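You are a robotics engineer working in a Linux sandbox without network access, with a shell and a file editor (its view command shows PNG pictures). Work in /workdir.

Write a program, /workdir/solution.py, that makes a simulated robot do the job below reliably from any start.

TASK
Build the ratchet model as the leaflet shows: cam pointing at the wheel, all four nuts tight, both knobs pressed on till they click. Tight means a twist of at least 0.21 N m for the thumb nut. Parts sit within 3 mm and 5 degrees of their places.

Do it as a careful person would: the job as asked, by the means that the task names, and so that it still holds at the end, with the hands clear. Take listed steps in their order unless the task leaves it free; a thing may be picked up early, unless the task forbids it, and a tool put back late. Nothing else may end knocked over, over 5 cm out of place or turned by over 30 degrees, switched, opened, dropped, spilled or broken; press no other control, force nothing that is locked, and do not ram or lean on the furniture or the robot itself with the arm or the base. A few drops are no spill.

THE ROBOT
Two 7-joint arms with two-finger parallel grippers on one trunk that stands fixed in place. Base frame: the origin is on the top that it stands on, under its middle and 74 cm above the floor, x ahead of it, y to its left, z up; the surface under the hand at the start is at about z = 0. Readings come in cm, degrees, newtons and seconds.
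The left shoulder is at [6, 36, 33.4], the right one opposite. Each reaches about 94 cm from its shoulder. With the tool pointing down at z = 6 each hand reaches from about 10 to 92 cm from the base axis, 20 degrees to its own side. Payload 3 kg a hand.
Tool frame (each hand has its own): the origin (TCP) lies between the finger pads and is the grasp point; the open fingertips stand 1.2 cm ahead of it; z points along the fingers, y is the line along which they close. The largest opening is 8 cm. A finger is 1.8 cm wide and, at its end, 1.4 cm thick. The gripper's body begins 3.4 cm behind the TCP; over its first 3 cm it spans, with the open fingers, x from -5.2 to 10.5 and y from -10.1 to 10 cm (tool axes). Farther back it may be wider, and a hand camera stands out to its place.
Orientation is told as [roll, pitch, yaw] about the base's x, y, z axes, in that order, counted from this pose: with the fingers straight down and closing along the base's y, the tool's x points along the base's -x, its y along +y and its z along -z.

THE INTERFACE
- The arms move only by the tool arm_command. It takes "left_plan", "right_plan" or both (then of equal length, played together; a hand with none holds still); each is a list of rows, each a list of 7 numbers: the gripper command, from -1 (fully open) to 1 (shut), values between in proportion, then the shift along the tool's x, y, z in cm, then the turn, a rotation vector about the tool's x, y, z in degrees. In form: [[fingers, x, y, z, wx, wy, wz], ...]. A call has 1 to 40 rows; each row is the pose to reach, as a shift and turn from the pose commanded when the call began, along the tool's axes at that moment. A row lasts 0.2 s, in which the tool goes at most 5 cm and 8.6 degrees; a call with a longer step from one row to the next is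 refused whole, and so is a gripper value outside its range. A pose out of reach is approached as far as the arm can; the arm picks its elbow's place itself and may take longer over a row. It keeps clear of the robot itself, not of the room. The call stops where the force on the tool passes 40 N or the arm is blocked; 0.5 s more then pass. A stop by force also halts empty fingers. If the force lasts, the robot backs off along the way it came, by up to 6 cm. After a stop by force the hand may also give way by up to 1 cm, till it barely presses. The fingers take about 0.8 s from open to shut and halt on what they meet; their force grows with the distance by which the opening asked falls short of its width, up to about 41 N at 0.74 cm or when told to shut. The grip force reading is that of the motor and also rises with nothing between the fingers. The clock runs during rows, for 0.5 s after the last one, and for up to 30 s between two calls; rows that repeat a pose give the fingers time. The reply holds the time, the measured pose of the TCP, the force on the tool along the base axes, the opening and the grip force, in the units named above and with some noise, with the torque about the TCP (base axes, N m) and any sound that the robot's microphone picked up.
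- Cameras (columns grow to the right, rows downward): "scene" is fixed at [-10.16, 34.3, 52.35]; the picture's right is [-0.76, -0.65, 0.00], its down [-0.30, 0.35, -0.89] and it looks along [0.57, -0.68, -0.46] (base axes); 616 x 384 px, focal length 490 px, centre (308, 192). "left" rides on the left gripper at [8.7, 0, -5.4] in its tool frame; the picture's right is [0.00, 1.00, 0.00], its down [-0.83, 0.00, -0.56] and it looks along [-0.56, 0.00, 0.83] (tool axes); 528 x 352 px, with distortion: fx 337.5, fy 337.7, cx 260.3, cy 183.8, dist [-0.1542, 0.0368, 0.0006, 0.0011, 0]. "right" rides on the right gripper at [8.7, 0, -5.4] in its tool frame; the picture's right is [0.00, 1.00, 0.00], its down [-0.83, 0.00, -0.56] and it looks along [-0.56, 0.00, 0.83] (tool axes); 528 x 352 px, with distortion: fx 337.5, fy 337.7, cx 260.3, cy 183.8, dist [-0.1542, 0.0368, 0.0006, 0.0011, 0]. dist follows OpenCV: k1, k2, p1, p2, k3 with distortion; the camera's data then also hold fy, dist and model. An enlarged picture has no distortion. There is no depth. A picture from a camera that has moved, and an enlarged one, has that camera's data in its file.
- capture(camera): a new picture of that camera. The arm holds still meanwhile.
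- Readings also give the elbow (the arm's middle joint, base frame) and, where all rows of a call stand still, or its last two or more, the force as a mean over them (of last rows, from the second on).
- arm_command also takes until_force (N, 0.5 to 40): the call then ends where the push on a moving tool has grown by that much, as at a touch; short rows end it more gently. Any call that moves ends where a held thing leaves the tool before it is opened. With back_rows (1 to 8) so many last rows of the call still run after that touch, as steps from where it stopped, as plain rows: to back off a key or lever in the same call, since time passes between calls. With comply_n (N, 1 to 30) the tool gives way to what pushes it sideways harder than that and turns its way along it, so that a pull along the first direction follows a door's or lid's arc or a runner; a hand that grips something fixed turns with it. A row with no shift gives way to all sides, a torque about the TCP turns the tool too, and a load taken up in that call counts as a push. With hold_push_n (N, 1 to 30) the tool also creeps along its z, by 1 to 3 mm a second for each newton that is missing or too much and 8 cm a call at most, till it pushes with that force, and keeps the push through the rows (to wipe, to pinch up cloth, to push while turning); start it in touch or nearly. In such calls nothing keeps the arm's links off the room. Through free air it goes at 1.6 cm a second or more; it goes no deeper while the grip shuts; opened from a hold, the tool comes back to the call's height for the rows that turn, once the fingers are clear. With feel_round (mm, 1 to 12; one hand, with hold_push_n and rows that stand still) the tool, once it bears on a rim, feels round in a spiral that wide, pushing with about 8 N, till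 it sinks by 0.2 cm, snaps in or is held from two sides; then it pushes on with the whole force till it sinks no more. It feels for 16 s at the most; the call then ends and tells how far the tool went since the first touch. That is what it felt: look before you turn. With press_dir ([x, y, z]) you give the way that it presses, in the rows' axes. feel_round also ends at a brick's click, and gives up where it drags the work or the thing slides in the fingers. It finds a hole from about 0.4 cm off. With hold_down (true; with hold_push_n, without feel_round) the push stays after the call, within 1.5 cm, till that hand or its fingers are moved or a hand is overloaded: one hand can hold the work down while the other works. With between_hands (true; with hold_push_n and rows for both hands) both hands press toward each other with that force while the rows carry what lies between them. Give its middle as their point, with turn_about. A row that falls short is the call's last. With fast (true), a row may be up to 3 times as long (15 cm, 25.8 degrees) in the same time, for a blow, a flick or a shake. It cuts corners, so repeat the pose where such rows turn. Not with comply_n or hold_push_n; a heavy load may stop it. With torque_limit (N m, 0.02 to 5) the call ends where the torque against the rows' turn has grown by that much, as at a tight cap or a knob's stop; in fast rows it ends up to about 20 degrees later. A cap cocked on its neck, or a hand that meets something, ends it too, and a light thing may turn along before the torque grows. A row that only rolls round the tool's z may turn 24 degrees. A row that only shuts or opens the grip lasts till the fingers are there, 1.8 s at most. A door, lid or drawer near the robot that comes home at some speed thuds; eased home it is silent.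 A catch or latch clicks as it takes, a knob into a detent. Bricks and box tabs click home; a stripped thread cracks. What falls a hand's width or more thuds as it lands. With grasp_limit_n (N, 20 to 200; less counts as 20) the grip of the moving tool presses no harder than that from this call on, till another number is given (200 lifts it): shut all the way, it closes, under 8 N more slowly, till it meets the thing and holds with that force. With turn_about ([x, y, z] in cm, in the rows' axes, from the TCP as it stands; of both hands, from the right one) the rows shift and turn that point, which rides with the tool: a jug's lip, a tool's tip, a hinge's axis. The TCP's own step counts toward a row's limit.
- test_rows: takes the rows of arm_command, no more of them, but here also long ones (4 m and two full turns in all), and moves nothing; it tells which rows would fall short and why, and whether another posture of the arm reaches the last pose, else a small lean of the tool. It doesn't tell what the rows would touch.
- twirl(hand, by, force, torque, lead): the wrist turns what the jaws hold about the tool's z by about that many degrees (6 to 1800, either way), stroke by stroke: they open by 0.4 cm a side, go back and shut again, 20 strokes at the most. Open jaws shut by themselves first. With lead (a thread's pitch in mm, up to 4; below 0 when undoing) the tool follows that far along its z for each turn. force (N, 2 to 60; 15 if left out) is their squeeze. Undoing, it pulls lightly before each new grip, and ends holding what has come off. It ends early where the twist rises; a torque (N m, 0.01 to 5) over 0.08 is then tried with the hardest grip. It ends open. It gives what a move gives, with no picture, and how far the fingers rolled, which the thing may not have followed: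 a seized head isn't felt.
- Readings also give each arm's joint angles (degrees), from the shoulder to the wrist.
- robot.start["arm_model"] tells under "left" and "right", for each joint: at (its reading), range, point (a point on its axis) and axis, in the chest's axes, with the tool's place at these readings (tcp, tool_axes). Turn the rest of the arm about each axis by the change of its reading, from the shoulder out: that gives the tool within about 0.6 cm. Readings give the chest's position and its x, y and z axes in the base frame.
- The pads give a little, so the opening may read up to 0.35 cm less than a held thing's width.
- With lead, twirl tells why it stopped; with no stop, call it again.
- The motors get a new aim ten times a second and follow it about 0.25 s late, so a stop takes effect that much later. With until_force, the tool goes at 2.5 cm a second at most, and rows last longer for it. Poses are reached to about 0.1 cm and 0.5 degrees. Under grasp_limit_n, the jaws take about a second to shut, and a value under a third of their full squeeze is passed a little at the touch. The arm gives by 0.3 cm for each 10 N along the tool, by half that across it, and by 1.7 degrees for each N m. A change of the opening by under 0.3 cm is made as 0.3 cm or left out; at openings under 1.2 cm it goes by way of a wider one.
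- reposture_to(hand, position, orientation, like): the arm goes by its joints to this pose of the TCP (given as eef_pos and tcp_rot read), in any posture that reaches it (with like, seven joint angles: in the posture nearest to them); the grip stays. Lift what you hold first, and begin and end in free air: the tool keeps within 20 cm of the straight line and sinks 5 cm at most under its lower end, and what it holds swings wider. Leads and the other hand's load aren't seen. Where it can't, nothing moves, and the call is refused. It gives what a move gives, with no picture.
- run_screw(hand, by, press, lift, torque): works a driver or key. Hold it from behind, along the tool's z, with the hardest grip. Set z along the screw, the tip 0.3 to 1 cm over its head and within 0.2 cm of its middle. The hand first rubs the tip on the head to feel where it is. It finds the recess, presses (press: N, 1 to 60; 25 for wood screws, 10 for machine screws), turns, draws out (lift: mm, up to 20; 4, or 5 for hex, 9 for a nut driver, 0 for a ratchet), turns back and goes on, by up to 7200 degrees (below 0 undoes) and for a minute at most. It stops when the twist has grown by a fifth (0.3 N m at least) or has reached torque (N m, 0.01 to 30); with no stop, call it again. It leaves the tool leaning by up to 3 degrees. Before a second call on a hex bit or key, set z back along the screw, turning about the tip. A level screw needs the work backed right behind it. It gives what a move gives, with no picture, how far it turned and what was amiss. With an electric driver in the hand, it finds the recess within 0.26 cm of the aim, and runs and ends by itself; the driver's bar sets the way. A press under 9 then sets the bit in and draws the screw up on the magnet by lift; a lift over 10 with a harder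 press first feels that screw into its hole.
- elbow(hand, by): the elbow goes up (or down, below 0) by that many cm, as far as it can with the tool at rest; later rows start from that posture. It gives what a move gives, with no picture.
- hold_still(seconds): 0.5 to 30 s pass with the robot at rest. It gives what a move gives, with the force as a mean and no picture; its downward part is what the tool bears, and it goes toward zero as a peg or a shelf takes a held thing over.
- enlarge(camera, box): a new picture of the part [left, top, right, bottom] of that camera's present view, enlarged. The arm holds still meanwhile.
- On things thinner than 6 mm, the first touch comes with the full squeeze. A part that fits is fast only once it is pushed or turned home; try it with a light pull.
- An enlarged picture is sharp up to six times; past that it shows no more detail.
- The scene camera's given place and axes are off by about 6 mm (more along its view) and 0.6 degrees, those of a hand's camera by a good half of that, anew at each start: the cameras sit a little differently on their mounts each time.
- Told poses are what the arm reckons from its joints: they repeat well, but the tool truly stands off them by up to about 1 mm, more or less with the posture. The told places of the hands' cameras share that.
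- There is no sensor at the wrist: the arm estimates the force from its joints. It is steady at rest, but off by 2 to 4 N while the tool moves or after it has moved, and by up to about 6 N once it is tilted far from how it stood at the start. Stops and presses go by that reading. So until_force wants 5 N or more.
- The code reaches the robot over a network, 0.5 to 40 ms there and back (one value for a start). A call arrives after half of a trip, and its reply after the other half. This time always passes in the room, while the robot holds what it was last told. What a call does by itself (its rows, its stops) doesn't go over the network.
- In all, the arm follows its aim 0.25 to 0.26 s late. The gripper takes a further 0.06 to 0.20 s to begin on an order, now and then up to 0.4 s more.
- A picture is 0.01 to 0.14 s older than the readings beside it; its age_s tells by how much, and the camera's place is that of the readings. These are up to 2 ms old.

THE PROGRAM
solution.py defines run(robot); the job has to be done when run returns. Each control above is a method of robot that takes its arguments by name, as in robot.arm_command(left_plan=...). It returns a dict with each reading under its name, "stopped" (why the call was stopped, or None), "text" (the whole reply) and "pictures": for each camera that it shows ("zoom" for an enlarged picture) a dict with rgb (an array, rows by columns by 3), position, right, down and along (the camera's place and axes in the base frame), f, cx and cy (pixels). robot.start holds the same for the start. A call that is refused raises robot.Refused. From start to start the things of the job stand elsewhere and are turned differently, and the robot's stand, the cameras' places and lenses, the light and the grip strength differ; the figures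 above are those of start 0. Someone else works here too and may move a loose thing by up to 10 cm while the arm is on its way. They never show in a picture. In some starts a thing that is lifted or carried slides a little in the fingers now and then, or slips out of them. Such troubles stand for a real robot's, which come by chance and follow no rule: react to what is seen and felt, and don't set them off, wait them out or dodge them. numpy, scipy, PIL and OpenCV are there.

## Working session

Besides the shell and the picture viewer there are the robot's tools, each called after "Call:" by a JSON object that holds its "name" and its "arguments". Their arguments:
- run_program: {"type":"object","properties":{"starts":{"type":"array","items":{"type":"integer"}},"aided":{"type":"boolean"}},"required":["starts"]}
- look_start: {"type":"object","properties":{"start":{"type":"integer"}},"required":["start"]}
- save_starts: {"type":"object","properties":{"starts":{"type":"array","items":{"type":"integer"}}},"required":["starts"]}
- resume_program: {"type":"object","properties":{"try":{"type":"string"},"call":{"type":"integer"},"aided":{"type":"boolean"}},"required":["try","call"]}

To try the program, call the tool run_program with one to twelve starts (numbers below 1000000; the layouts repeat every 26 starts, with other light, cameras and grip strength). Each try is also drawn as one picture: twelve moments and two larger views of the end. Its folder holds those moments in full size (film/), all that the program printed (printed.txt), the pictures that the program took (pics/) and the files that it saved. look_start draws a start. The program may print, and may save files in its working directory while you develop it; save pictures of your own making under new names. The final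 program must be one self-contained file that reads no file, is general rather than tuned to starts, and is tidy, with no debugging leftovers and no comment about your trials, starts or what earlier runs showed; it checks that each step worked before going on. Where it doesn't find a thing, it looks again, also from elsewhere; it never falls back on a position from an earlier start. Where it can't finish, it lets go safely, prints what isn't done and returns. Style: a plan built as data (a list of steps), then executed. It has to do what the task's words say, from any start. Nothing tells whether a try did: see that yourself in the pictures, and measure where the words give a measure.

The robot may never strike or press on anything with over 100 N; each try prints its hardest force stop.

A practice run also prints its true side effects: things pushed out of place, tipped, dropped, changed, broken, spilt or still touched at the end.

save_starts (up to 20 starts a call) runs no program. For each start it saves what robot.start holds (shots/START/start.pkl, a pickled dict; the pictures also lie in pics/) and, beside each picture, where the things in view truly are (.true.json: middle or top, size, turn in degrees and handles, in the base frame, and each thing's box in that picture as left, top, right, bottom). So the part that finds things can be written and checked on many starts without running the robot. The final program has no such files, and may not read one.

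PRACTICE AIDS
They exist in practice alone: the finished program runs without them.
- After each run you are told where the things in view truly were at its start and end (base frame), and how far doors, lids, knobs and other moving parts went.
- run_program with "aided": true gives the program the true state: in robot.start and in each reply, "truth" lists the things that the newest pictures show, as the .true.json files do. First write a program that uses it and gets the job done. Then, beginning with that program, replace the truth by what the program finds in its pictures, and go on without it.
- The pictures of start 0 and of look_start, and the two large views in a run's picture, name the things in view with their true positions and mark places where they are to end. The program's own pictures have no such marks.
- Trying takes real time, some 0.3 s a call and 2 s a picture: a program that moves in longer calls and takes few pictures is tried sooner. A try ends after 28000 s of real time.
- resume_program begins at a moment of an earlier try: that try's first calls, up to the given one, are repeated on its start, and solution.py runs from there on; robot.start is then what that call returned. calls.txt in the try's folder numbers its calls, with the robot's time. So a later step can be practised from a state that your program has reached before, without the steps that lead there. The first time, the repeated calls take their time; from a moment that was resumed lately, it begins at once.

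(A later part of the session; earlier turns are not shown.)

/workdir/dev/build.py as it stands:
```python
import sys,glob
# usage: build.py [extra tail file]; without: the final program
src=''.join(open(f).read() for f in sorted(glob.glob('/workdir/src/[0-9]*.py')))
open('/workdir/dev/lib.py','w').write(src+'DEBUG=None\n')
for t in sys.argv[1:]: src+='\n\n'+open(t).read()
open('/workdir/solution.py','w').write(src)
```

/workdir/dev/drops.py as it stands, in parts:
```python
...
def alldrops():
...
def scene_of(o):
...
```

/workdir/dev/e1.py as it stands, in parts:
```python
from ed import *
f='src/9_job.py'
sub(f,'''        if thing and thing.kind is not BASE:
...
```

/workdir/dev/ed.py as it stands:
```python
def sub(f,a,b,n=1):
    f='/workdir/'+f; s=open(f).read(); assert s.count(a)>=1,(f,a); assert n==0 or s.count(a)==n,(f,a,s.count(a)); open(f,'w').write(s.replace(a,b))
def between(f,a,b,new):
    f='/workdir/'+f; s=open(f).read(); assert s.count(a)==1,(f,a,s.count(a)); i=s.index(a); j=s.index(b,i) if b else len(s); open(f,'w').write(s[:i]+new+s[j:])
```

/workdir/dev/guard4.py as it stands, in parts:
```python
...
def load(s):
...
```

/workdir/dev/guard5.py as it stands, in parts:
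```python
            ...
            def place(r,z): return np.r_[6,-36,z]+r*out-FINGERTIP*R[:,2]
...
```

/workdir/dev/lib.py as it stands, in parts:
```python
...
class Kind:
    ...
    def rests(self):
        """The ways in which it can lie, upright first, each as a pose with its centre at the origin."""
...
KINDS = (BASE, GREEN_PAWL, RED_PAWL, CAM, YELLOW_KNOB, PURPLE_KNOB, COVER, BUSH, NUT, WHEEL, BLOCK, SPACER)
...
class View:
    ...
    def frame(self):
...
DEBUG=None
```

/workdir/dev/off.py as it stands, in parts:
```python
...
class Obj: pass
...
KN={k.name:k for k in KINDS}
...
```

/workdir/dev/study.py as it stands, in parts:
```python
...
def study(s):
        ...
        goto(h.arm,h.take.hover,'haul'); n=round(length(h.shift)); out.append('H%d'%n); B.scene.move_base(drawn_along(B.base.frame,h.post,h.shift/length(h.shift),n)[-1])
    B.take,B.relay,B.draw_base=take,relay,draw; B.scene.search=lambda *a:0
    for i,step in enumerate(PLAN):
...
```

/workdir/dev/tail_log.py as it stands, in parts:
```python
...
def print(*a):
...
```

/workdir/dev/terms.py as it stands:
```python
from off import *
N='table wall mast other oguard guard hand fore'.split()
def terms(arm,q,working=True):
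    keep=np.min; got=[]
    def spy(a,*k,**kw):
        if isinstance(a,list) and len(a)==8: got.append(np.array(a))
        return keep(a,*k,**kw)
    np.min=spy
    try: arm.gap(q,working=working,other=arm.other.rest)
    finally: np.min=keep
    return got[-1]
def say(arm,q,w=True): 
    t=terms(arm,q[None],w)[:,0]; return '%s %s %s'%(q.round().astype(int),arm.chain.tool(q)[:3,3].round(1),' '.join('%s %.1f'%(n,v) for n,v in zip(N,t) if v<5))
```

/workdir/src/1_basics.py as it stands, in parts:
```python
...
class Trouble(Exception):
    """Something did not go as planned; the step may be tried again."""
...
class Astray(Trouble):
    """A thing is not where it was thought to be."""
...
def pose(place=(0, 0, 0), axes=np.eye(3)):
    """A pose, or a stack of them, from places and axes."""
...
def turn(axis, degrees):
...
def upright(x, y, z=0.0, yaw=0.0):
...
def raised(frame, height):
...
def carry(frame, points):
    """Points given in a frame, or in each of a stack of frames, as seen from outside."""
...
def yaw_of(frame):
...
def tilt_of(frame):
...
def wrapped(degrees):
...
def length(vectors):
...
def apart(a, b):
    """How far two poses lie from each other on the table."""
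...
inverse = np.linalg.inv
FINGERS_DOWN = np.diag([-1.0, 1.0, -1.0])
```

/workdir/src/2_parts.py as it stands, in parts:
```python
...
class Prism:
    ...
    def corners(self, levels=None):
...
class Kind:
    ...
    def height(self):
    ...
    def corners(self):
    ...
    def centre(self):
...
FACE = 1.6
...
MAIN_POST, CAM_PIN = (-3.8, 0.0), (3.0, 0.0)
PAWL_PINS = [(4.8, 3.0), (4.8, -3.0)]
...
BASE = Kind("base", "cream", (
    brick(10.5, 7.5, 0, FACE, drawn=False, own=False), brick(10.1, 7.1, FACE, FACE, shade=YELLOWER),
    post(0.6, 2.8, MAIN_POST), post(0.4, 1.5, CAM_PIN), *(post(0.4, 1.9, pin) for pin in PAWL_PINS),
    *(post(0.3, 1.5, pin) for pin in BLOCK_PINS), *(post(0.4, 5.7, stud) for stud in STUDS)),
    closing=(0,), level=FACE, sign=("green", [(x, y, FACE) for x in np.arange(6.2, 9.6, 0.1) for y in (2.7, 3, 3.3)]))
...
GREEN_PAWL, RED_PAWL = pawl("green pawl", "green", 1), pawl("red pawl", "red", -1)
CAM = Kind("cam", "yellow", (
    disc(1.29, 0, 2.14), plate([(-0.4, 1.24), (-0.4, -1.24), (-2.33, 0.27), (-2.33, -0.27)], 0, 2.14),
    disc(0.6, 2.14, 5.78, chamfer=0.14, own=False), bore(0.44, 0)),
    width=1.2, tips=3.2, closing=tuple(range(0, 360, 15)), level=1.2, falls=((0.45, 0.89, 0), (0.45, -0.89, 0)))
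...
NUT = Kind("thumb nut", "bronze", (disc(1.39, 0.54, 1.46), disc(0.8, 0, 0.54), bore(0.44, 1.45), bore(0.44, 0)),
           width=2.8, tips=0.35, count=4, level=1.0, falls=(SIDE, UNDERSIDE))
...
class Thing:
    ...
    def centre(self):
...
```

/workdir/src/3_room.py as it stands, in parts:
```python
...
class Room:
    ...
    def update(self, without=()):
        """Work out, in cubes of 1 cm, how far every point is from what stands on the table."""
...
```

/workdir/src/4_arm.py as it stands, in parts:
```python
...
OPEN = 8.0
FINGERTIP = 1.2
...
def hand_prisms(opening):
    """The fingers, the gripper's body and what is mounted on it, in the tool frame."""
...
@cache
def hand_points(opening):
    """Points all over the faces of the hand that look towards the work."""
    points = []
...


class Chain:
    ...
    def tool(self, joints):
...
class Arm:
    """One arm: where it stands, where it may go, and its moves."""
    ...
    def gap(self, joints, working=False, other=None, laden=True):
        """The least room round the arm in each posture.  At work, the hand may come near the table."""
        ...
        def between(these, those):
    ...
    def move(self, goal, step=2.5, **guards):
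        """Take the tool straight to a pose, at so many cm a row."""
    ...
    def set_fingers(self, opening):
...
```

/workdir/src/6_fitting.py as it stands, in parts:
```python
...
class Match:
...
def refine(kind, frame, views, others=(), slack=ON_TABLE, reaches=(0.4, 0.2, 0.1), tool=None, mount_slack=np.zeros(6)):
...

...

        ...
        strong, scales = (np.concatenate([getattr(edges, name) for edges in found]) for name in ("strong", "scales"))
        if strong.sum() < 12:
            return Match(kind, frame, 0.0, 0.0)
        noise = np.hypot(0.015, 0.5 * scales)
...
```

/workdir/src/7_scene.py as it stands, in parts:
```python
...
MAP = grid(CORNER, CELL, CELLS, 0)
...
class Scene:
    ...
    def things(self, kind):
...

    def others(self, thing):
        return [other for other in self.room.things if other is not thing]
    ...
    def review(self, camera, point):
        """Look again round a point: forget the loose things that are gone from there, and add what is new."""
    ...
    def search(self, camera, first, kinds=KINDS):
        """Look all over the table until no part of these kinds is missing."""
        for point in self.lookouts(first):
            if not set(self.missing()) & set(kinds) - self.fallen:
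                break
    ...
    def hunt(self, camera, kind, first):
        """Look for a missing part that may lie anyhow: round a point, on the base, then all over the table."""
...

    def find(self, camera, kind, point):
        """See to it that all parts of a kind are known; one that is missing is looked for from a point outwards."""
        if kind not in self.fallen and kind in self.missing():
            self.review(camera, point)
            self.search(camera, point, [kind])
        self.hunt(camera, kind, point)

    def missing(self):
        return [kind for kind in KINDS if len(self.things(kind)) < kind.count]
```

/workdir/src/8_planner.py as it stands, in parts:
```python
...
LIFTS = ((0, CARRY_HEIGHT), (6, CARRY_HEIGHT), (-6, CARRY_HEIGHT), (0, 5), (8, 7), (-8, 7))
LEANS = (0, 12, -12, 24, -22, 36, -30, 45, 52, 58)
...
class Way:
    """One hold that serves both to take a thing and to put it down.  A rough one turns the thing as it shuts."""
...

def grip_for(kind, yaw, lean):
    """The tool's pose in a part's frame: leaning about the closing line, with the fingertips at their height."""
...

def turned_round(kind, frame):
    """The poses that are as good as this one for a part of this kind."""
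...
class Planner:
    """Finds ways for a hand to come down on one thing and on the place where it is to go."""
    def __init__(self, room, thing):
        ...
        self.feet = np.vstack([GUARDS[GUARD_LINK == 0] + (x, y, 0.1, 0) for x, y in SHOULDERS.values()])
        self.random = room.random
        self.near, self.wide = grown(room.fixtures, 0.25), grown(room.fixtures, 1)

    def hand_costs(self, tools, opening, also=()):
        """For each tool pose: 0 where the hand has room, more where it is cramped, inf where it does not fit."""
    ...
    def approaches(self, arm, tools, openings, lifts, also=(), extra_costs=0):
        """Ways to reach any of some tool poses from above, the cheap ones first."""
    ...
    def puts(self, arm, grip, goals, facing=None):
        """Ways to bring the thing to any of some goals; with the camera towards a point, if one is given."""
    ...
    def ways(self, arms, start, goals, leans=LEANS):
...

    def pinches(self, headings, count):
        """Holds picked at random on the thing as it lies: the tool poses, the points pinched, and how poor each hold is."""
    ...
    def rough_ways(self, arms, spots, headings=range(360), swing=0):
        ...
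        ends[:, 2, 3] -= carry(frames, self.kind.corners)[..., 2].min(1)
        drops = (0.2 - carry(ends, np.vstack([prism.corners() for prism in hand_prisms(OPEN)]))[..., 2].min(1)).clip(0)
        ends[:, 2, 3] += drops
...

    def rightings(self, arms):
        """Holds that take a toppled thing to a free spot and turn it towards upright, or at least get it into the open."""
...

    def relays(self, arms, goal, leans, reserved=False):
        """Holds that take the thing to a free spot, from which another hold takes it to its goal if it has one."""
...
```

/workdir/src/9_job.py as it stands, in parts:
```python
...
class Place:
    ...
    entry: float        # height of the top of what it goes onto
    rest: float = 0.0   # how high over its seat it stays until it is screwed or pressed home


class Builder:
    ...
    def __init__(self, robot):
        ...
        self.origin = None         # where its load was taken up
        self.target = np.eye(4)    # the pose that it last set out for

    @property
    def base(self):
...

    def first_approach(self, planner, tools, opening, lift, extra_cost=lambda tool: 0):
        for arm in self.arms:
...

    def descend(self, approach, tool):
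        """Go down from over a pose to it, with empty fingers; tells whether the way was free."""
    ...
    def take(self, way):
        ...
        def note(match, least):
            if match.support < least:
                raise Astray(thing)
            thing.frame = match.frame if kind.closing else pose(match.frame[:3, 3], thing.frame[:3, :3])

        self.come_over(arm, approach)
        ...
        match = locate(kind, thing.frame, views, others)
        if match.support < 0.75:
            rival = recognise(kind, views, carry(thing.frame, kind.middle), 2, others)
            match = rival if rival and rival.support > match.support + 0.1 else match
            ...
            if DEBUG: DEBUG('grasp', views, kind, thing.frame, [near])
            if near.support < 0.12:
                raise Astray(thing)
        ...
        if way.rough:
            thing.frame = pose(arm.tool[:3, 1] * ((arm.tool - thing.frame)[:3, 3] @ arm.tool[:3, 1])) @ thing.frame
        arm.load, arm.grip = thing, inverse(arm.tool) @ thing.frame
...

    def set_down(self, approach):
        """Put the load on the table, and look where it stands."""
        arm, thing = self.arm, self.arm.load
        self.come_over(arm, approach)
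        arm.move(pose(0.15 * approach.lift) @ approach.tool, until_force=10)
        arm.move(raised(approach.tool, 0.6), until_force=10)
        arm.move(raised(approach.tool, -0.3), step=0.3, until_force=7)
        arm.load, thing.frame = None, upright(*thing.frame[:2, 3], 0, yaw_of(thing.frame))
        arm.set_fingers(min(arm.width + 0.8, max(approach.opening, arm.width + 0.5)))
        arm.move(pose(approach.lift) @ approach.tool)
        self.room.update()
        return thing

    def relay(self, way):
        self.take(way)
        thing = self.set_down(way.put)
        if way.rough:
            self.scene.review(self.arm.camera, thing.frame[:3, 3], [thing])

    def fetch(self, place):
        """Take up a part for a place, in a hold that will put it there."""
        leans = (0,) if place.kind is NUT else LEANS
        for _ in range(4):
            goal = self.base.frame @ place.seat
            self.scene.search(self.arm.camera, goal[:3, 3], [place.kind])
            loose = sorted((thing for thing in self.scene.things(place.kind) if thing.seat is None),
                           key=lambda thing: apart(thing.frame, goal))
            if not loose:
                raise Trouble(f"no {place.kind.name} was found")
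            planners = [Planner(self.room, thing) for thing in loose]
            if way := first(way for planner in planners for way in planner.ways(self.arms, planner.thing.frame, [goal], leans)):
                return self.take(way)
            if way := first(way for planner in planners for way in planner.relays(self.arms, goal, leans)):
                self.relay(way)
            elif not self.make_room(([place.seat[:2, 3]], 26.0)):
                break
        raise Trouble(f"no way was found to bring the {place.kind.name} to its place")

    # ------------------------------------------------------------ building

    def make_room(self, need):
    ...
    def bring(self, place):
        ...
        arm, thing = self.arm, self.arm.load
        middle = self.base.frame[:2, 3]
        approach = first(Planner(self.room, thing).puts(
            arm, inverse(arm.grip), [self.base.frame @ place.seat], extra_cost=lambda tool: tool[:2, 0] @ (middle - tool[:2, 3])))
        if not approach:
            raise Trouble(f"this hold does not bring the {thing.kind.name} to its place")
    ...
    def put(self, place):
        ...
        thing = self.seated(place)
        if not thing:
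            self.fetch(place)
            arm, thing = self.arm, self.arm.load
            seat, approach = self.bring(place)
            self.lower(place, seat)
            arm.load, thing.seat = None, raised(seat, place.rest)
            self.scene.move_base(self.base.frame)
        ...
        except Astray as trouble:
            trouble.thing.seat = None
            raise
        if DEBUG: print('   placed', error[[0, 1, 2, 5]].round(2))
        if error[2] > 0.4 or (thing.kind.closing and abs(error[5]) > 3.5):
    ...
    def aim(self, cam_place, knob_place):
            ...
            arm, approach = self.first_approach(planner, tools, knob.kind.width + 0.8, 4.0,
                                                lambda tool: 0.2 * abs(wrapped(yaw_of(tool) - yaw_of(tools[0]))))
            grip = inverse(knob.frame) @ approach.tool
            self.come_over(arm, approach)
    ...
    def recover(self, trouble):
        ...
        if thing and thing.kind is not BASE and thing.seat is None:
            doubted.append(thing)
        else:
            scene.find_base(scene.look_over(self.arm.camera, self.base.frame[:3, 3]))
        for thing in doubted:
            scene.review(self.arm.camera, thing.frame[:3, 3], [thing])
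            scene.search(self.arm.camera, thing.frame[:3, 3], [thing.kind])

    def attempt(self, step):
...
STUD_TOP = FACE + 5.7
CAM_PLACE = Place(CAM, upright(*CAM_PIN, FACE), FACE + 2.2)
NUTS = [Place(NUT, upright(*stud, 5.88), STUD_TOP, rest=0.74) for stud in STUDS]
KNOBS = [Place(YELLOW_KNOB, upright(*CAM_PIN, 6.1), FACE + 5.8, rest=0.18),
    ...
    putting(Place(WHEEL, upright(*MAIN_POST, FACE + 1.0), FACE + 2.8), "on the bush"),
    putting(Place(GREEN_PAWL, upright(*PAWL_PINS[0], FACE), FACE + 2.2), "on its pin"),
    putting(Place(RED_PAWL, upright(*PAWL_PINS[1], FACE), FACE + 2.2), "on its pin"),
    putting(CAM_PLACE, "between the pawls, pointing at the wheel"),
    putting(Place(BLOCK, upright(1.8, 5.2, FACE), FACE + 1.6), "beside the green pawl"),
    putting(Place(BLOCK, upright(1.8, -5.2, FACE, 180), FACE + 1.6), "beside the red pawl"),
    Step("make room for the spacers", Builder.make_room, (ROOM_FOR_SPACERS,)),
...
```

```bash
cd /workdir/dev; export OMP_NUM_THREADS=1 OPENBLAS_NUM_THREADS=1; cat > /tmp/e.py <<'E'
from ed import *
J='src/9_job.py'
between('src/7_scene.py','    def find(','    def missing(','''    def find(self, camera, kind, point):
        """Look for a missing part from a point outwards."""
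        if kind not in self.fallen:
            self.review(camera, point)
        self.hunt(camera, kind, point)

    def find_again(self, camera, thing):
        self.room.things = self.others(thing)
        self.find(camera, thing.kind, thing.centre)

''')
sub('src/7_scene.py','set(self.missing()) & set(kinds) - self.fallen','set(self.missing()) & set(kinds)')
sub(J,'''    rest: float = 0.0   # how high over its seat it stays until it is screwed or pressed home
''','''    rest: float = 0.0   # how high over its seat it stays until it is screwed or pressed home
    beside: tuple = ()  # the places of the parts that could swing into its way
''')
sub(J,'''        self.target = np.eye(4)    # the pose that it last set out for
''','''        self.target = np.eye(4)    # the pose that it last set out for
        self.strayed = set()       # the kinds of which a part has been missed at its place
''')
between(J,'    def first_approach(','    def descend(','''    def first_approach(self, planner, tools, opening, lift, extra_costs=0):
        for arm in self.arms:
            for approach in planner.approaches(arm, tools, [opening], [(0, lift)], (), extra_costs):
                return arm, approach
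        raise Trouble(f"the {planner.kind.name} is out of reach")

''')
sub(J,'''4.0,
                                                lambda tool: 0.2 * abs(wrapped(yaw_of(tool) - yaw_of(tools[0]))))''','''4.0)''')
sub(J,'''    def first_approach(self, planner, tools, opening, lift, extra_costs=0):''','''    def first_approach(self, planner, tools, opening, lift):''')
sub(J,'[(0, lift)], (), extra_costs):','[(0, lift)]):')
sub(J,'''            if match.support < least:
                raise Astray(thing)
            thing.frame = match.frame if kind.closing else pose(match.frame[:3, 3], thing.frame[:3, :3])
''','''            if match.support > least:
                thing.frame = match.frame if kind.closing or thing.toppled else pose(match.frame[:3, 3], thing.frame[:3, :3])
            elif match.shown > 0.3:
                raise Astray(thing)
''')
sub(J,'''        if match.support < 0.75:
            rival''','''        if match.support < 0.75 and thing.frame[2, 3] < 0.3 and not thing.toppled:
            rival''')
sub(J,'if near.support < 0.12:','if near.support < 0.12 and near.shown > 0.3:')
sub(J,'((arm.tool - thing.frame)[:3, 3] @ arm.tool[:3, 1])','((arm.tool[:3, 3] - thing.centre) @ arm.tool[:3, 1])')
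sub('src/6_fitting.py','''        if strong.sum() < 12:
            return Match(kind, frame, 0.0, 0.0)''','''        if strong.sum() < 12:
            return Match(kind, frame, 0.0, max(edges.share for edges in found))''')
between(J,'    def set_down(','    # ------------------------------------------------------------ building','''    def set_down(self, approach):
        """Put the load on the table."""
        arm, thing = self.arm, self.arm.load
        self.come_over(arm, approach)
        arm.move(pose(0.15 * approach.lift) @ approach.tool, until_force=10)
        arm.move(raised(approach.tool, 0.6), until_force=10)
        arm.move(raised(approach.tool, -min(0.3, lowest_of_hand(approach.tool) - 0.05)), step=0.3, until_force=7)
        arm.load, thing.frame = None, upright(*thing.frame[:2, 3], 0, yaw_of(thing.frame))
        arm.set_fingers(min(arm.width + 0.8, max(approach.opening, arm.width + 0.5)))
        arm.move(pose(approach.lift) @ approach.tool)
        self.room.update()
        return thing

    def relay(self, way):
        """Move a thing to a free spot on the table."""
        self.take(way)
        thing = self.set_down(way.put)
        if way.rough:
            self.arm.set_fingers(OPEN)
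            self.scene.find_again(self.arm.camera, thing)

    def way_to_free(self, thing):
        """A way to take a loose neighbour of a thing to a distance."""
        neighbours = [other for other in self.scene.others(thing) if other.seat is None and other.kind is not BASE
                      and not other.toppled and apart(other.frame, thing.frame) < 11 + other.kind.extent]
        reserved = length(MAP[..., :2] - thing.centre[:2]) < 14
        return first(way for other in sorted(neighbours, key=lambda other: apart(other.frame, thing.frame))
                     for way in Planner(self.room, other).relays(self.arms, None, LEANS, reserved))

    def fetch(self, place):
        """Take up a part for a place, in a hold that will put it there; one that has fallen is seen to first."""
        kind, leans = place.kind, (0,) if place.kind is NUT else LEANS
        for _ in range(10):
            goal = self.base.frame @ place.seat
            if not self.scene.loose(kind):
                self.scene.find(self.arm.camera, kind, goal[:3, 3])
            loose = sorted(self.scene.loose(kind), key=lambda thing: (not thing.toppled, apart(thing.frame, goal)))
            if not loose:
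                raise Trouble(f"no {kind.name} was found")
            planners = [Planner(self.room, thing) for thing in [thing for thing in loose if thing.frame[2, 3] > 0.3] or loose]
            if loose[0].toppled:
                way = first(Planner(self.room, loose[0]).rightings(self.arms))
            elif way := first(way for planner in planners for way in planner.ways(self.arms, planner.thing.frame, [goal], leans)):
                return self.take(way)
            else:
                way = first(way for planner in planners for way in planner.relays(self.arms, goal, leans))
                if not way and not any(planners[0].stops(self.arms, goal, leans)) and self.make_room(([place.seat[:2, 3]], 26.0)):
                    continue
            way = way or self.way_to_free(loose[0])
            if not way:
                break
            self.relay(way)
        raise Trouble(f"no way was found to bring the {kind.name} to its place")

''')
between('src/8_planner.py','    def relays(','\n\n# ----','''    def stops(self, arms, goal, leans, reserved=False):
        """For some free spots: the poses on each from which a hold takes the thing to its goal, if it has one."""
        for spot in self.free_spots(arms, reserved):
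            frames = [upright(*spot, yaw) for yaw in range(0, 360, 30 if self.kind.closing else 360)]
            if frames := [frame for frame in frames if goal is None or any(self.ways(arms, frame, [goal], leans))]:
                yield frames

    def relays(self, arms, goal, leans, reserved=False):
        """Holds that take the thing to a stop on the way to its goal."""
        spots = []
        for frames in itertools.islice(self.stops(arms, goal, leans, reserved), 3):
            spots.append(frames[0][:3, 3])
            yield from self.ways(arms, self.thing.frame, frames)
        yield from self.rough_ways(arms, spots) if spots else ()
''')
sub('src/8_planner.py','''        drops = (0.2 - carry(ends, np.vstack([prism.corners() for prism in hand_prisms(OPEN)]))[..., 2].min(1)).clip(0)''','''        drops = (0.2 - lowest_of_hand(ends)).clip(0)''')
sub('src/4_arm.py','@cache\ndef hand_points','''def lowest_of_hand(tool):
    return carry(tool, np.vstack([prism.corners() for prism in hand_prisms(OPEN)]))[..., 2].min(-1)


@cache
def hand_points''')
sub('src/7_scene.py','    def others(','''    def loose(self, kind):
        return [thing for thing in self.things(kind) if thing.seat is None]

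    def others(''')
between(J,'        middle = self.base.frame[:2, 3]\n','        if not approach:','''        approach = first(Planner(self.room, thing).puts(arm, inverse(arm.grip), [self.base.frame @ place.seat], self.base.centre[:2]))
''')
sub(J,'''        if not thing:
            self.fetch(place)''','''        if not thing:
            for neighbour in place.beside:
                self.put(neighbour)
            self.fetch(place)''')
sub(J,'''            self.lower(place, seat)
''','''            with suppress(Slipped):
                self.lower(place, seat)
''')
sub(J,'''            trouble.thing.seat = None
''','''            trouble.thing.seat = None
            self.strayed.add(trouble.thing.kind)
''')
sub(J,'''            doubted.append(thing)
''','''            doubted.append(thing)
            if thing.kind.falls and (isinstance(trouble, Slipped) or thing.kind in self.strayed):
                scene.fallen.add(thing.kind)
            self.strayed.add(thing.kind)
''')
sub(J,'''        for thing in doubted:
            scene.review(self.arm.camera, thing.frame[:3, 3], [thing])
            scene.search(self.arm.camera, thing.frame[:3, 3], [thing.kind])
''','''        for thing in set(doubted):
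            scene.find_again(self.arm.camera, thing)
''')
sub(J,'''CAM_PLACE = Place(CAM, upright(*CAM_PIN, FACE), FACE + 2.2)
''','''PAWLS = (Place(GREEN_PAWL, upright(*PAWL_PINS[0], FACE), FACE + 2.2), Place(RED_PAWL, upright(*PAWL_PINS[1], FACE), FACE + 2.2))
CAM_PLACE = Place(CAM, upright(*CAM_PIN, FACE), FACE + 2.2, beside=PAWLS)
''')
sub(J,'''    putting(Place(GREEN_PAWL, upright(*PAWL_PINS[0], FACE), FACE + 2.2), "on its pin"),
    putting(Place(RED_PAWL, upright(*PAWL_PINS[1], FACE), FACE + 2.2), "on its pin"),
''','''    *(putting(place, "on its pin") for place in PAWLS),
''')
sub(J,'FACE), FACE + 1.6), "beside the green','FACE), FACE + 1.6, beside=PAWLS[:1]), "beside the green')
sub(J,'180), FACE + 1.6), "beside the red','180), FACE + 1.6, beside=PAWLS[1:]), "beside the red')
sub('dev/study.py',"B.scene.search=lambda *a:0","B.scene.find=lambda *a:0")
E
PYTHONPATH=. python3 /tmp/e.py; python3 build.py tail_log.py; cat > t.py <<'E'
from drops import *
F=pickle.load(open('/tmp/fits.pkl','rb'))
def one(o):
    sc,Q,V=scene_of(o); room=sc.room; k=KN[o['kind']]; t=Thing(k,F[o['id']]); room.things.append(t); a=Q[0].camera.arm; arms=[a,a.other]
    for x in arms: x.joints=x.rest.copy()
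    t0=time.time(); w=first(Planner(room,t).rightings(arms)); L=lambda T:(180-tilt_of(T))*np.sign(T[2,0])
    if not w: return '%s %s t%.0f NONE %.0fs'%(o['id'],k.name[:6],tilt_of(t.frame),time.time()-t0)
    g=inverse(w.take.tool)@t.frame; e=w.put.tool@g
    return '%s %s z%.1f t%.0f>%.0f %s %.0f>%.0f o%.1f drop%.1f c%.0f %.0fs'%(o['id'],k.name[:6],t.centre[2],tilt_of(t.frame),tilt_of(e),w.arm.side[0],L(w.take.tool),L(w.put.tool),w.take.opening,carry(e,k.corners)[:,2].min(),w.take.cost,time.time()-t0)
from multiprocessing import Pool
print('\n'.join(sorted(Pool(2).map(one,[o for o in alldrops() if o['id'] in F and tilt_of(F[o['id']])>6]),key=lambda l:l.split()[1])))
E
time python3 t.py
```

```text
8.4 bush z2.8 t85>5 r -28>51 o6.2 drop0.2 c81 2s
13.11 cam z1.1 t90>16 r -12>62 o6.2 drop0.8 c144 1s
2.9 cam z2.6 t93>93 r 31>31 o3.2 drop-0.0 c54 19s
8.8 cam z1.0 t90>0 r 54>-36 o3.2 drop-0.0 c70 1s
12.9 green  z0.9 t90>90 r -7>-7 o4.5 drop-0.0 c32 3s
13.4 green  z1.1 t180>98 r 54>-28 o8.0 drop-0.0 c66 2s
7.6 green  z1.8 t95>20 r -19>57 o6.2 drop0.0 c117 2s
8.0 green  z2.6 t180>103 r -30>47 o8.0 drop0.1 c57 4s
2.12 purple z1.5 t180>96 r -25>59 o6.2 drop0.0 c34 5s
2.15 red pa z1.1 t180>95 r 53>-32 o8.0 drop0.1 c43 2s
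7.4 red pa z0.9 t90>14 r -17>59 o8.0 drop-0.0 c127 1s
1.0 spacer z0.9 t90>90 r 53>53 o3.2 drop-0.0 c66 1s
1.7 spacer z2.4 t90>90 r -4>-4 o3.2 drop0.0 c42 18s
12.0 spacer z2.5 t90>13 r -20>57 o3.2 drop0.0 c92 2s
12.5 spacer z0.9 t90>3 r 49>-38 o4.5 drop-0.0 c71 1s
12.8 spacer z1.6 t63>63 r 7>7 o4.5 drop-0.0 c37 15s
13.10 spacer z2.5 t90>5 r 51>-34 o3.2 drop-0.0 c60 3s
13.12 spacer z2.5 t90>90 r 9>9 o4.5 drop-0.0 c43 21s
2.1 spacer z0.9 t90>12 r -8>70 o8.0 drop0.7 c107 0s
2.3 spacer z2.5 t90>13 r -15>61 o3.2 drop0.8 c76 3s
7.3 spacer z0.9 t90>13 r -10>67 o3.2 drop0.0 c48 2s
7.5 spacer z1.0 t90>13 r -9>67 o8.0 drop0.0 c73 1s
7.14 spacer z1.0 t90>3 r -32>56 o4.5 drop-0.0 c43 1s
7.15 spacer z0.9 t90>1 r -23>65 o4.5 drop0.0 c30 1s
8.3 spacer z0.9 t90>13 r -10>67 o3.2 drop0.0 c52 1s
8.6 spacer z3.1 t71>12 r 2>61 o3.2 drop0.0 c32 6s
8.12 spacer z0.9 t90>90 r -7>-7 o3.2 drop0.0 c51 3s
8.13 spacer z2.5 t90>14 r -6>70 o6.2 drop0.6 c84 2s
9.2 spacer z0.9 t90>14 r -8>68 o4.5 drop0.1 c77 2s
9.3 spacer z0.9 t90>0 r -28>62 o3.2 drop0.0 c35 1s
12.10 spring z2.3 t90>90 r -3>-3 o4.5 drop-0.0 c57 23s
2.10 spring z0.9 t77>2 r -14>60 o4.5 drop0.1 c48 1s
8.5 spring z3.0 t89>9 r -30>51 o8.0 drop0.0 c51 5s
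9.1 spring z0.7 t90>90 r 1>1 o6.2 drop-0.0 c32 4s
12.1 thumb  z1.4 t90>90 r -2>-2 o3.2 drop0.0 c29 5s
13.5 thumb  z1.6 t74>74 r 1>1 o4.5 drop-0.0 c26 5s
13.6 thumb  z1.3 t178>98 r -30>50 o3.2 drop0.0 c44 3s
2.0 thumb  z2.3 t180>103 r 47>-30 o3.2 drop-0.0 c82 1s
2.2 thumb  z3.0 t90>90 r -4>-4 o4.5 drop-0.0 c66 32s
4.2 thumb  z0.7 t180>101 r -25>54 o6.2 drop-0.0 c72 2s
7.2 thumb  z3.1 t90>5 r -31>54 o3.2 drop0.1 c46 3s
7.13 thumb  z2.3 t180>100 r -26>54 o3.2 drop0.1 c50 5s
8.1 thumb  z0.8 t180>98 r -28>54 o3.2 drop0.3 c48 1s
8.9 thumb  t179 NONE 1s
8.10 thumb  z1.4 t90>90 r 1>1 o3.2 drop-0.0 c34 10s
9.5 thumb  z0.7 t177>101 r 47>-30 o4.5 drop0.0 c37 1s
8.2 wheel z5.5 t21>0 r 21>0 o3.2 drop-0.0 c28 2s
real	2m2.302s
user	3m26.714s
sys	0m21.739s
```

```bash
cd /workdir/dev; export OMP_NUM_THREADS=1 OPENBLAS_NUM_THREADS=1; cat > /tmp/e.py <<'E'
from ed import *
between('src/8_planner.py','    def pinches(','    def rightings(','''    def pinches(self, headings, count=30000):
        """Holds picked at random on the thing as it lies: the tool poses, the points pinched, and how poor each hold is."""
        kind, frame, random = self.kind, self.thing.frame, self.room.random
        leans, heights = random.uniform(-42, 62, count), random.uniform(0.4, kind.height - 0.35, count)
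        axes = turn("yz", np.c_[leans, random.choice(headings, count)]) @ FINGERS_DOWN
        anchors = carry(frame, np.c_[random.choice(kind.spine, count), np.zeros(count), heights])
        offsets = random.uniform((-0.7, -3, -0.3), (0.7, 3, 0.9), (count, 3))
        offsets[::2, 1] = 0
        places = anchors - (axes @ offsets[..., None])[..., 0]
        places[:, 2] = np.maximum(places[:, 2], carry(frame, kind.corners)[:, 2].min().clip(0) + 0.22 + finger_depth(leans))
        across, aside, ahead = ((anchors - places)[:, None] @ axes)[:, 0].T
        inside = np.minimum(0.9 - np.abs(across), FINGERTIP - ahead)    # how far within the pads the point lies
        widths = np.ptp(axes[:, :, 1] @ frame[:3, :3] @ kind.corners.T, axis=1)
        costs = (30 * (0.8 - inside).clip(0) + (2 + 2 * anchors[:, 2]) * np.abs(aside) + 0.1 * np.abs(leans)
                 + 2 * length(anchors - self.thing.centre) + 2 * (widths - widths.min()))
        return pose(places, axes)[inside > 0.25], anchors[inside > 0.25], costs[inside > 0.25]

    def rough_ways(self, arms, spots, headings=range(360), swing=0):
        """Holds at any turn and off the middle: the shutting fingers pull the thing in.

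        On the way to one of the spots it may be swung about the closing line, towards upright."""
        (tools, anchors, costs), random = self.pinches(headings), self.room.random
        swings = random.choice((1, -1), len(tools)) * swing * random.uniform(0.85, 1, len(tools))
        swung = pose(axes=Rotation.from_rotvec(tools[:, :3, 1] * swings[:, None], degrees=True).as_matrix()) @ pose(-anchors)
        ends, frames = swung @ tools, swung @ self.thing.frame
        ends[:, :3, 3] -= ends[:, :3, 1] * (ends[:, :3, 1] * ends[:, :3, 3]).sum(1)[:, None]
        ends[:, 2, 3] -= carry(frames, self.kind.corners)[..., 2].min(1)
        drops = (0.2 - lowest_of_hand(ends)).clip(0)
        ends[:, 2, 3] += drops
        askew = np.abs(tilt_of(frames) - (tilt_of(self.thing.frame) - swing))
        good = np.flatnonzero((drops < 0.7) & (askew < 15) & (lowest_of_hand(tools) > 0.15))
        good = good[self.hand_costs(tools[good], 2.0) < np.inf]
        tools, ends, costs = tools[good], ends[good], (costs + 20 * drops + askew)[good]
        for arm in arms if len(good) else ():
            for take in itertools.islice(self.approaches(arm, tools, (3.2, 4.5, 6.2, OPEN), LIFTS, [self.thing], costs), 8):
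                end = ends[np.abs(tools - take.tool).sum((1, 2)).argmin()]
                puts = (put for spot in spots for put in self.approaches(
                    arm, [upright(*spot, yaw) @ end for yaw in range(0, 360, 15)], [max(take.opening, 4.5)], LIFTS[:1]))
                yield from (Way(arm, self.thing, take, put, rough=True) for put in itertools.islice(puts, 1))

''')
sub('src/8_planner.py',"        self.random = room.random\n","")
between('src/8_planner.py','def grip_for(','def turned_round','''def finger_depth(lean):
    """How far below the TCP the fingers reach when the tool leans about the closing line."""
    return FINGERTIP * np.cos(np.radians(lean)) + 0.9 * np.abs(np.sin(np.radians(lean)))


def grip_for(kind, yaw, lean):
    """The tool's pose in a part's frame, with the fingertips at their height."""
    return upright(0, 0, kind.tips + finger_depth(lean), yaw) @ pose(axes=turn("y", lean) @ FINGERS_DOWN)


''')
E
PYTHONPATH=. python3 /tmp/e.py; python3 build.py tail_log.py; sed -i "s/print('\\\\n'.join/print(' | '.join/" t.py; time python3 t.py
```

```text
8.4 bush z2.8 t85>10 r -25>50 o6.2 drop0.2 c88 2s | 13.11 cam z1.1 t90>12 r 12>89 o3.2 drop0.7 c119 1s | 2.9 cam z2.6 t93>93 r 35>35 o3.2 drop0.0 c59 36s | 8.8 cam z1.0 t90>1 r 50>-39 o3.2 drop0.0 c72 2s | 12.9 green  z0.9 t90>90 r -6>-6 o4.5 drop0.0 c35 4s | 13.4 green  z1.1 t180>103 r -23>54 o8.0 drop0.2 c69 3s | 7.6 green  z1.8 t95>17 r -13>65 o6.2 drop0.4 c123 2s | 8.0 green  z2.6 t180>102 r -25>53 o8.0 drop0.1 c62 5s | 2.12 purple z1.5 t180>97 r -28>55 o6.2 drop0.0 c36 7s | 2.15 red pa z1.1 t180>96 r 53>-30 o8.0 drop0.0 c47 3s | 7.4 red pa z0.9 t90>12 r -12>66 o8.0 drop0.4 c90 1s | 1.0 spacer z0.9 t90>90 r 46>46 o3.2 drop0.0 c64 3s | 1.7 spacer z2.4 t90>90 r 5>5 o3.2 drop-0.0 c45 35s | 12.0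 spacer z2.5 t90>9 r -25>56 o3.2 drop-0.0 c99 4s | 12.5 spacer z0.9 t90>0 r 55>-35 o3.2 drop-0.0 c75 1s | 12.8 spacer z1.6 t63>4 r -2>58 o3.2 drop0.0 c48 8s | 13.10 spacer z2.5 t90>1 r 50>-38 o3.2 drop0.0 c62 7s | 13.12 spacer z2.5 t90>90 r 4>4 o3.2 drop0.0 c43 55s | 2.1 spacer z0.9 t90>13 r -19>58 o8.0 drop-0.0 c123 1s | 2.3 spacer z2.5 t90>10 r 45>-34 o3.2 drop0.1 c95 4s | 7.3 spacer z0.9 t90>4 r -10>76 o3.2 drop0.1 c50 4s | 7.5 spacer z1.0 t90>13 r -10>67 o6.2 drop0.4 c81 2s | 7.14 spacer z1.0 t90>1 r -31>58 o4.5 drop0.0 c48 2s | 7.15 spacer z0.9 t90>1 r 55>-34 o4.5 drop-0.0 c34 2s | 8.3 spacer z0.9 t90>13 r -7>70 o3.2 drop0.1 c56 2s | 8.6 spacer z3.1 t71>10 r -2>59 o3.2 drop0.0 c37 10s | 8.12 spacer z0.9 t90>90 r 3>3 o3.2 drop-0.0 c49 11s | 8.13 spacer z2.5 t90>6 r -31>53 o8.0 drop0.0 c86 2s | 9.2 spacer z0.9 t90>13 r -5>72 o4.5 drop0.1 c81 3s | 9.3 spacer z0.9 t90>5 r -25>59 o3.2 drop-0.0 c41 3s | 12.10 spring z2.3 t90>0 r -30>60 o8.0 drop0.6 c74 2s | 2.10 spring z0.9 t77>5 r -18>54 o4.5 drop-0.0 c56 2s | 8.5 spring z3.0 t89>3 r -32>53 o8.0 drop-0.0 c52 6s | 9.1 spring z0.7 t90>13 r -28>49 o8.0 drop0.1 c86 0s | 12.1 thumb  z1.4 t90>90 r -2>-2 o3.2 drop0.0 c31 6s | 13.5 thumb  z1.6 t74>74 r -2>-2 o3.2 drop0.0 c25 6s | 13.6 thumb  z1.3 t178>90 r -34>55 o3.2 drop0.0 c47 3s | 2.0 thumb  z2.3 t180>100 r 49>-31 o3.2 drop-0.0 c55 2s | 2.2 thumb  z3.0 t90>90 r -3>-3 o3.2 drop0.0 c66 60s | 4.2 thumb  z0.7 t180>102 r -26>52 o4.5 drop-0.0 c64 2s | 7.2 thumb  z3.1 t90>7 r -32>51 o3.2 drop0.0 c49 5s | 7.13 thumb  z2.3 t180>100 r -28>52 o3.2 drop0.0 c54 5s | 8.1 thumb  z0.8 t180>101 r -28>51 o3.2 drop0.0 c53 1s | 8.9 thumb  t179 NONE 1s | 8.10 thumb  z1.4 t90>90 r -3>-3 o4.5 drop0.0 c40 24s | 9.5 thumb  z0.7 t177>97 r 53>-30 o4.5 drop0.0 c44 1s | 8.2 wheel z5.5 t21>0 r 21>0 o3.2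 drop-0.0 c28 2s
real	3m17.318s
user	5m15.371s
sys	0m36.798s
```

```bash
cd /workdir/dev; export OMP_NUM_THREADS=1 OPENBLAS_NUM_THREADS=1; cat > /tmp/e.py <<'E'
from ed import *
sub('src/8_planner.py',"        for arm in arms if len(good) else ():\n","        if DEBUG: DEBUG.holds = (len(good), np.sort(costs)[:40:13].round())\n        for arm in arms if len(good) else ():\n")
E
PYTHONPATH=. python3 /tmp/e.py; python3 build.py tail_log.py; cat > t2.py <<'E'
from drops import *
import lib
lib.DEBUG=Obj()
o=[o for o in alldrops() if o['id']=='2.1'][0]
def one(a):
    k,r=KN[a[0]],a[1]; out='%s rest%d:'%(k.name[:8],r); L=lambda T:(180-tilt_of(T))*np.sign(T[2,0])
    for yaw in (10,100,235):
        sc,Q,V=scene_of(o); room=sc.room; room.things=[]; f=upright(36,-25,0,yaw)@k.rests[r]; f[2,3]-=carry(f,k.corners)[:,2].min(); t=Thing(k,f); room.things.append(t); a=Q[0].camera.arm; arms=[a,a.other]
        for x in arms: x.joints=x.rest.copy()
        t0=time.time(); w=first(Planner(room,t).rightings(arms))
        if not w: out+=' NONE'; continue
        g=inverse(w.take.tool)@t.frame; e=w.put.tool@g
        out+=' | t%.0f %s %.0f>%.0f d%.1f c%.0f/%.0f %.0fs'%(tilt_of(e),w.arm.side[0],L(w.take.tool),L(w.put.tool),carry(e,k.corners)[:,2].min(),w.take.cost,w.put.cost,time.time()-t0)
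    return out+' '+str(lib.DEBUG.holds)
from multiprocessing import Pool
print('\n'.join(Pool(2).map(one,[(k.name,r) for k in KINDS for r in range(1,len(k.rests)) if k is not RED_PAWL])))
E
time python3 t2.py
```

```text
green pa rest1: | t8 r -28>54 d-0.0 c81/11 2s | t9 r 49>-32 d-0.0 c59/13 2s | t9 r 49>-32 d-0.0 c55/13 2s (421, array([23., 27., 28., 29.]))
green pa rest2: | t8 r -28>54 d-0.0 c82/11 1s | t9 r 49>-32 d0.0 c60/13 2s | t4 r -30>56 d0.0 c56/11 2s (421, array([23., 27., 28., 29.]))
green pa rest3: | t96 r 55>-30 d0.3 c52/13 3s | t98 r -30>52 d0.1 c51/11 2s | t95 r -31>54 d0.4 c51/11 3s (1043, array([17., 20., 21., 22.]))
cam rest1: | t2 r -8>80 d0.0 c34/25 2s | t0 r 51>-38 d-0.0 c26/12 3s | t2 r -8>80 d0.0 c22/25 3s (2539, array([ 4.,  8.,  9., 10.]))
cam rest2: | t2 r -8>80 d0.0 c34/25 2s | t0 r 51>-38 d-0.0 c28/12 3s | t2 r -8>80 d0.0 c22/25 2s (2539, array([ 4.,  8.,  9., 10.]))
yellow k rest1: | t7 r -24>59 d0.0 c54/11 2s | t7 r -31>51 d0.0 c36/11 2s | t5 r -30>55 d0.1 c31/10 2s (846, array([12., 15., 17., 18.]))
yellow k rest2: | t96 r -30>54 d0.0 c27/12 3s | t96 r -31>53 d0.0 c29/11 3s | t96 r -29>54 d0.2 c32/11 2s (1394, array([10., 15., 16., 17.]))
purple k rest1: | t3 r -26>61 d-0.0 c54/11 2s | t1 r 54>-35 d0.0 c34/13 3s | t1 r -31>57 d0.0 c28/11 2s (1659, array([ 6., 10., 12., 12.]))
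purple k rest2: | t91 r -33>56 d0.0 c27/11 3s | t90 r -33>57 d0.0 c29/10 3s | t92 r -31>57 d0.0 c30/11 3s (3085, array([ 5.,  9., 11., 11.]))
bush rest1: | t10 r -25>54 d0.0 c68/11 2s | t7 r 53>-30 d0.6 c50/13 2s | t7 r 53>-30 d0.6 c44/13 2s (325, array([25., 27., 28., 29.]))
thumb nu rest1: | t13 r -25>52 d0.1 c61/11 2s | t6 r 54>-30 d0.1 c42/13 2s | t6 r 54>-30 d0.1 c36/13 2s (503, array([18., 20., 21., 22.]))
thumb nu rest2: | t98 r 53>-29 d-0.0 c39/13 2s | t96 r -30>54 d-0.0 c41/11 2s | t96 r -28>56 d0.1 c40/11 2s (712, array([18., 22., 23., 24.]))
spring b rest1: | t7 r -25>57 d0.0 c56/12 2s | t3 r 54>-33 d0.0 c35/13 2s | t3 r 54>-33 d-0.0 c29/13 2s (873, array([ 9., 14., 15., 16.]))
spring b rest2: | t7 r -26>57 d0.3 c63/11 2s | t7 r 51>-33 d0.0 c41/13 3s | t9 r 54>-27 d0.0 c35/13 2s (878, array([12., 15., 16., 17.]))
spring b rest3: | t10 r -24>55 d0.0 c75/11 1s | t7 r 54>-30 d0.0 c54/13 2s | t7 r 54>-30 d0.0 c48/13 2s (174, array([27., 31., 32., 33.]))
spacer rest1: | t3 r -25>63 d0.0 c58/11 1s | t1 r 50>-38 d0.0 c40/12 2s | t1 r -26>63 d-0.0 c35/11 2s (1021, array([16., 19., 20., 21.]))
real	0m55.333s
user	1m36.061s
sys	0m10.988s
```

```bash
cd /workdir/dev; export OMP_NUM_THREADS=1 OPENBLAS_NUM_THREADS=1; cat > /tmp/e.py <<'E'
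from ed import *
sub('src/8_planner.py',"        if DEBUG: DEBUG.holds = (len(good), np.sort(costs)[:40:13].round())\n","")
sub('src/8_planner.py','''        good = np.flatnonzero((drops < 0.7) & (askew < 15) & (lowest_of_hand(tools) > 0.15))
''','''        costs = costs + 20 * drops + askew
        good = np.flatnonzero((drops < 0.7) & (askew < 15) & (lowest_of_hand(tools) > 0.15) & ((costs < 42) | (not swing)))
''')
sub('src/8_planner.py','(costs + 20 * drops + askew)[good]','costs[good]')
E
PYTHONPATH=. python3 /tmp/e.py; python3 build.py tail_log.py; time timeout 570 python3 study.py 11 10 14 18 3 16
```

```text
11 (60s) >spr spr:r45 bus:r52 whe:r0/ >gre~ gre:r6~_ cam:r0/ >spr~ spa:r12/ spa:r0_/ spa:r0_ thu:r0_ >thu thu:r-30
10 (60s) gre:r12/ red:r-12_ cam:r0/ >spr~ spr:r49~/ >spr >spa H11 thu:r0/ >thu thu:l0 >thu thu:r-12/ thu:l0
14 (43s) gre:r12_ >red~ red:r50~ red:r12/ cam:r0/ spr:r-30 !8 no way was found to bring the spring block to its place
18 (83s) >yel >pur H5 bus:r52 whe:r0_ gre:r0/ red:r36 cam:r0_ spr:l-30/ >spr spr:l0 H3 H4 thu:r0/
3 (90s) >gre~ gre:r-12~_ gre:r12/ >red~ red:r54~ red:r0_ >spr~ spr:r50~/ spr:l0 H9 thu:r0/
16 (43s) bus:r0_ gre:r0_ >spr~ spr:r47~/ spr:r0_ spa:r0_ spa:r-12/ thu:r0_/
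real	3m14.233s
user	5m57.333s
sys	0m17.266s
```

```bash
cd /workdir/dev; cat terms.py | head -30; cat >> tail_log.py <<'E'
_swing=Arm.swing
def _s(self,a,b):
    try: _swing(self,a,b)
    except Trouble as e:
        if 'stopped on its way' in str(e) and not getattr(e,'seen',0):
            e.seen=1; print('   LEG',self.side,a.round(),b.round(),'at',self.joints.round(),'tool',self.tool[:3,3],'F',self.force,'gap %.1f'%self.gap(self.joints[None])[0],'other',self.other.joints.round())
        raise
Arm.swing=_s
E
python3 build.py tail_log.py
```

```text
from off import *
N='table wall mast other oguard guard hand fore'.split()
def terms(arm,q,working=True):
    keep=np.min; got=[]
    def spy(a,*k,**kw):
        if isinstance(a,list) and len(a)==8: got.append(np.array(a))
        return keep(a,*k,**kw)
    np.min=spy
    try: arm.gap(q,working=working,other=arm.other.rest)
    finally: np.min=keep
    return got[-1]
def say(arm,q,w=True): 
    t=terms(arm,q[None],w)[:,0]; return '%s %s %s'%(q.round().astype(int),arm.chain.tool(q)[:3,3].round(1),' '.join('%s %.1f'%(n,v) for n,v in zip(N,t) if v<5))
```

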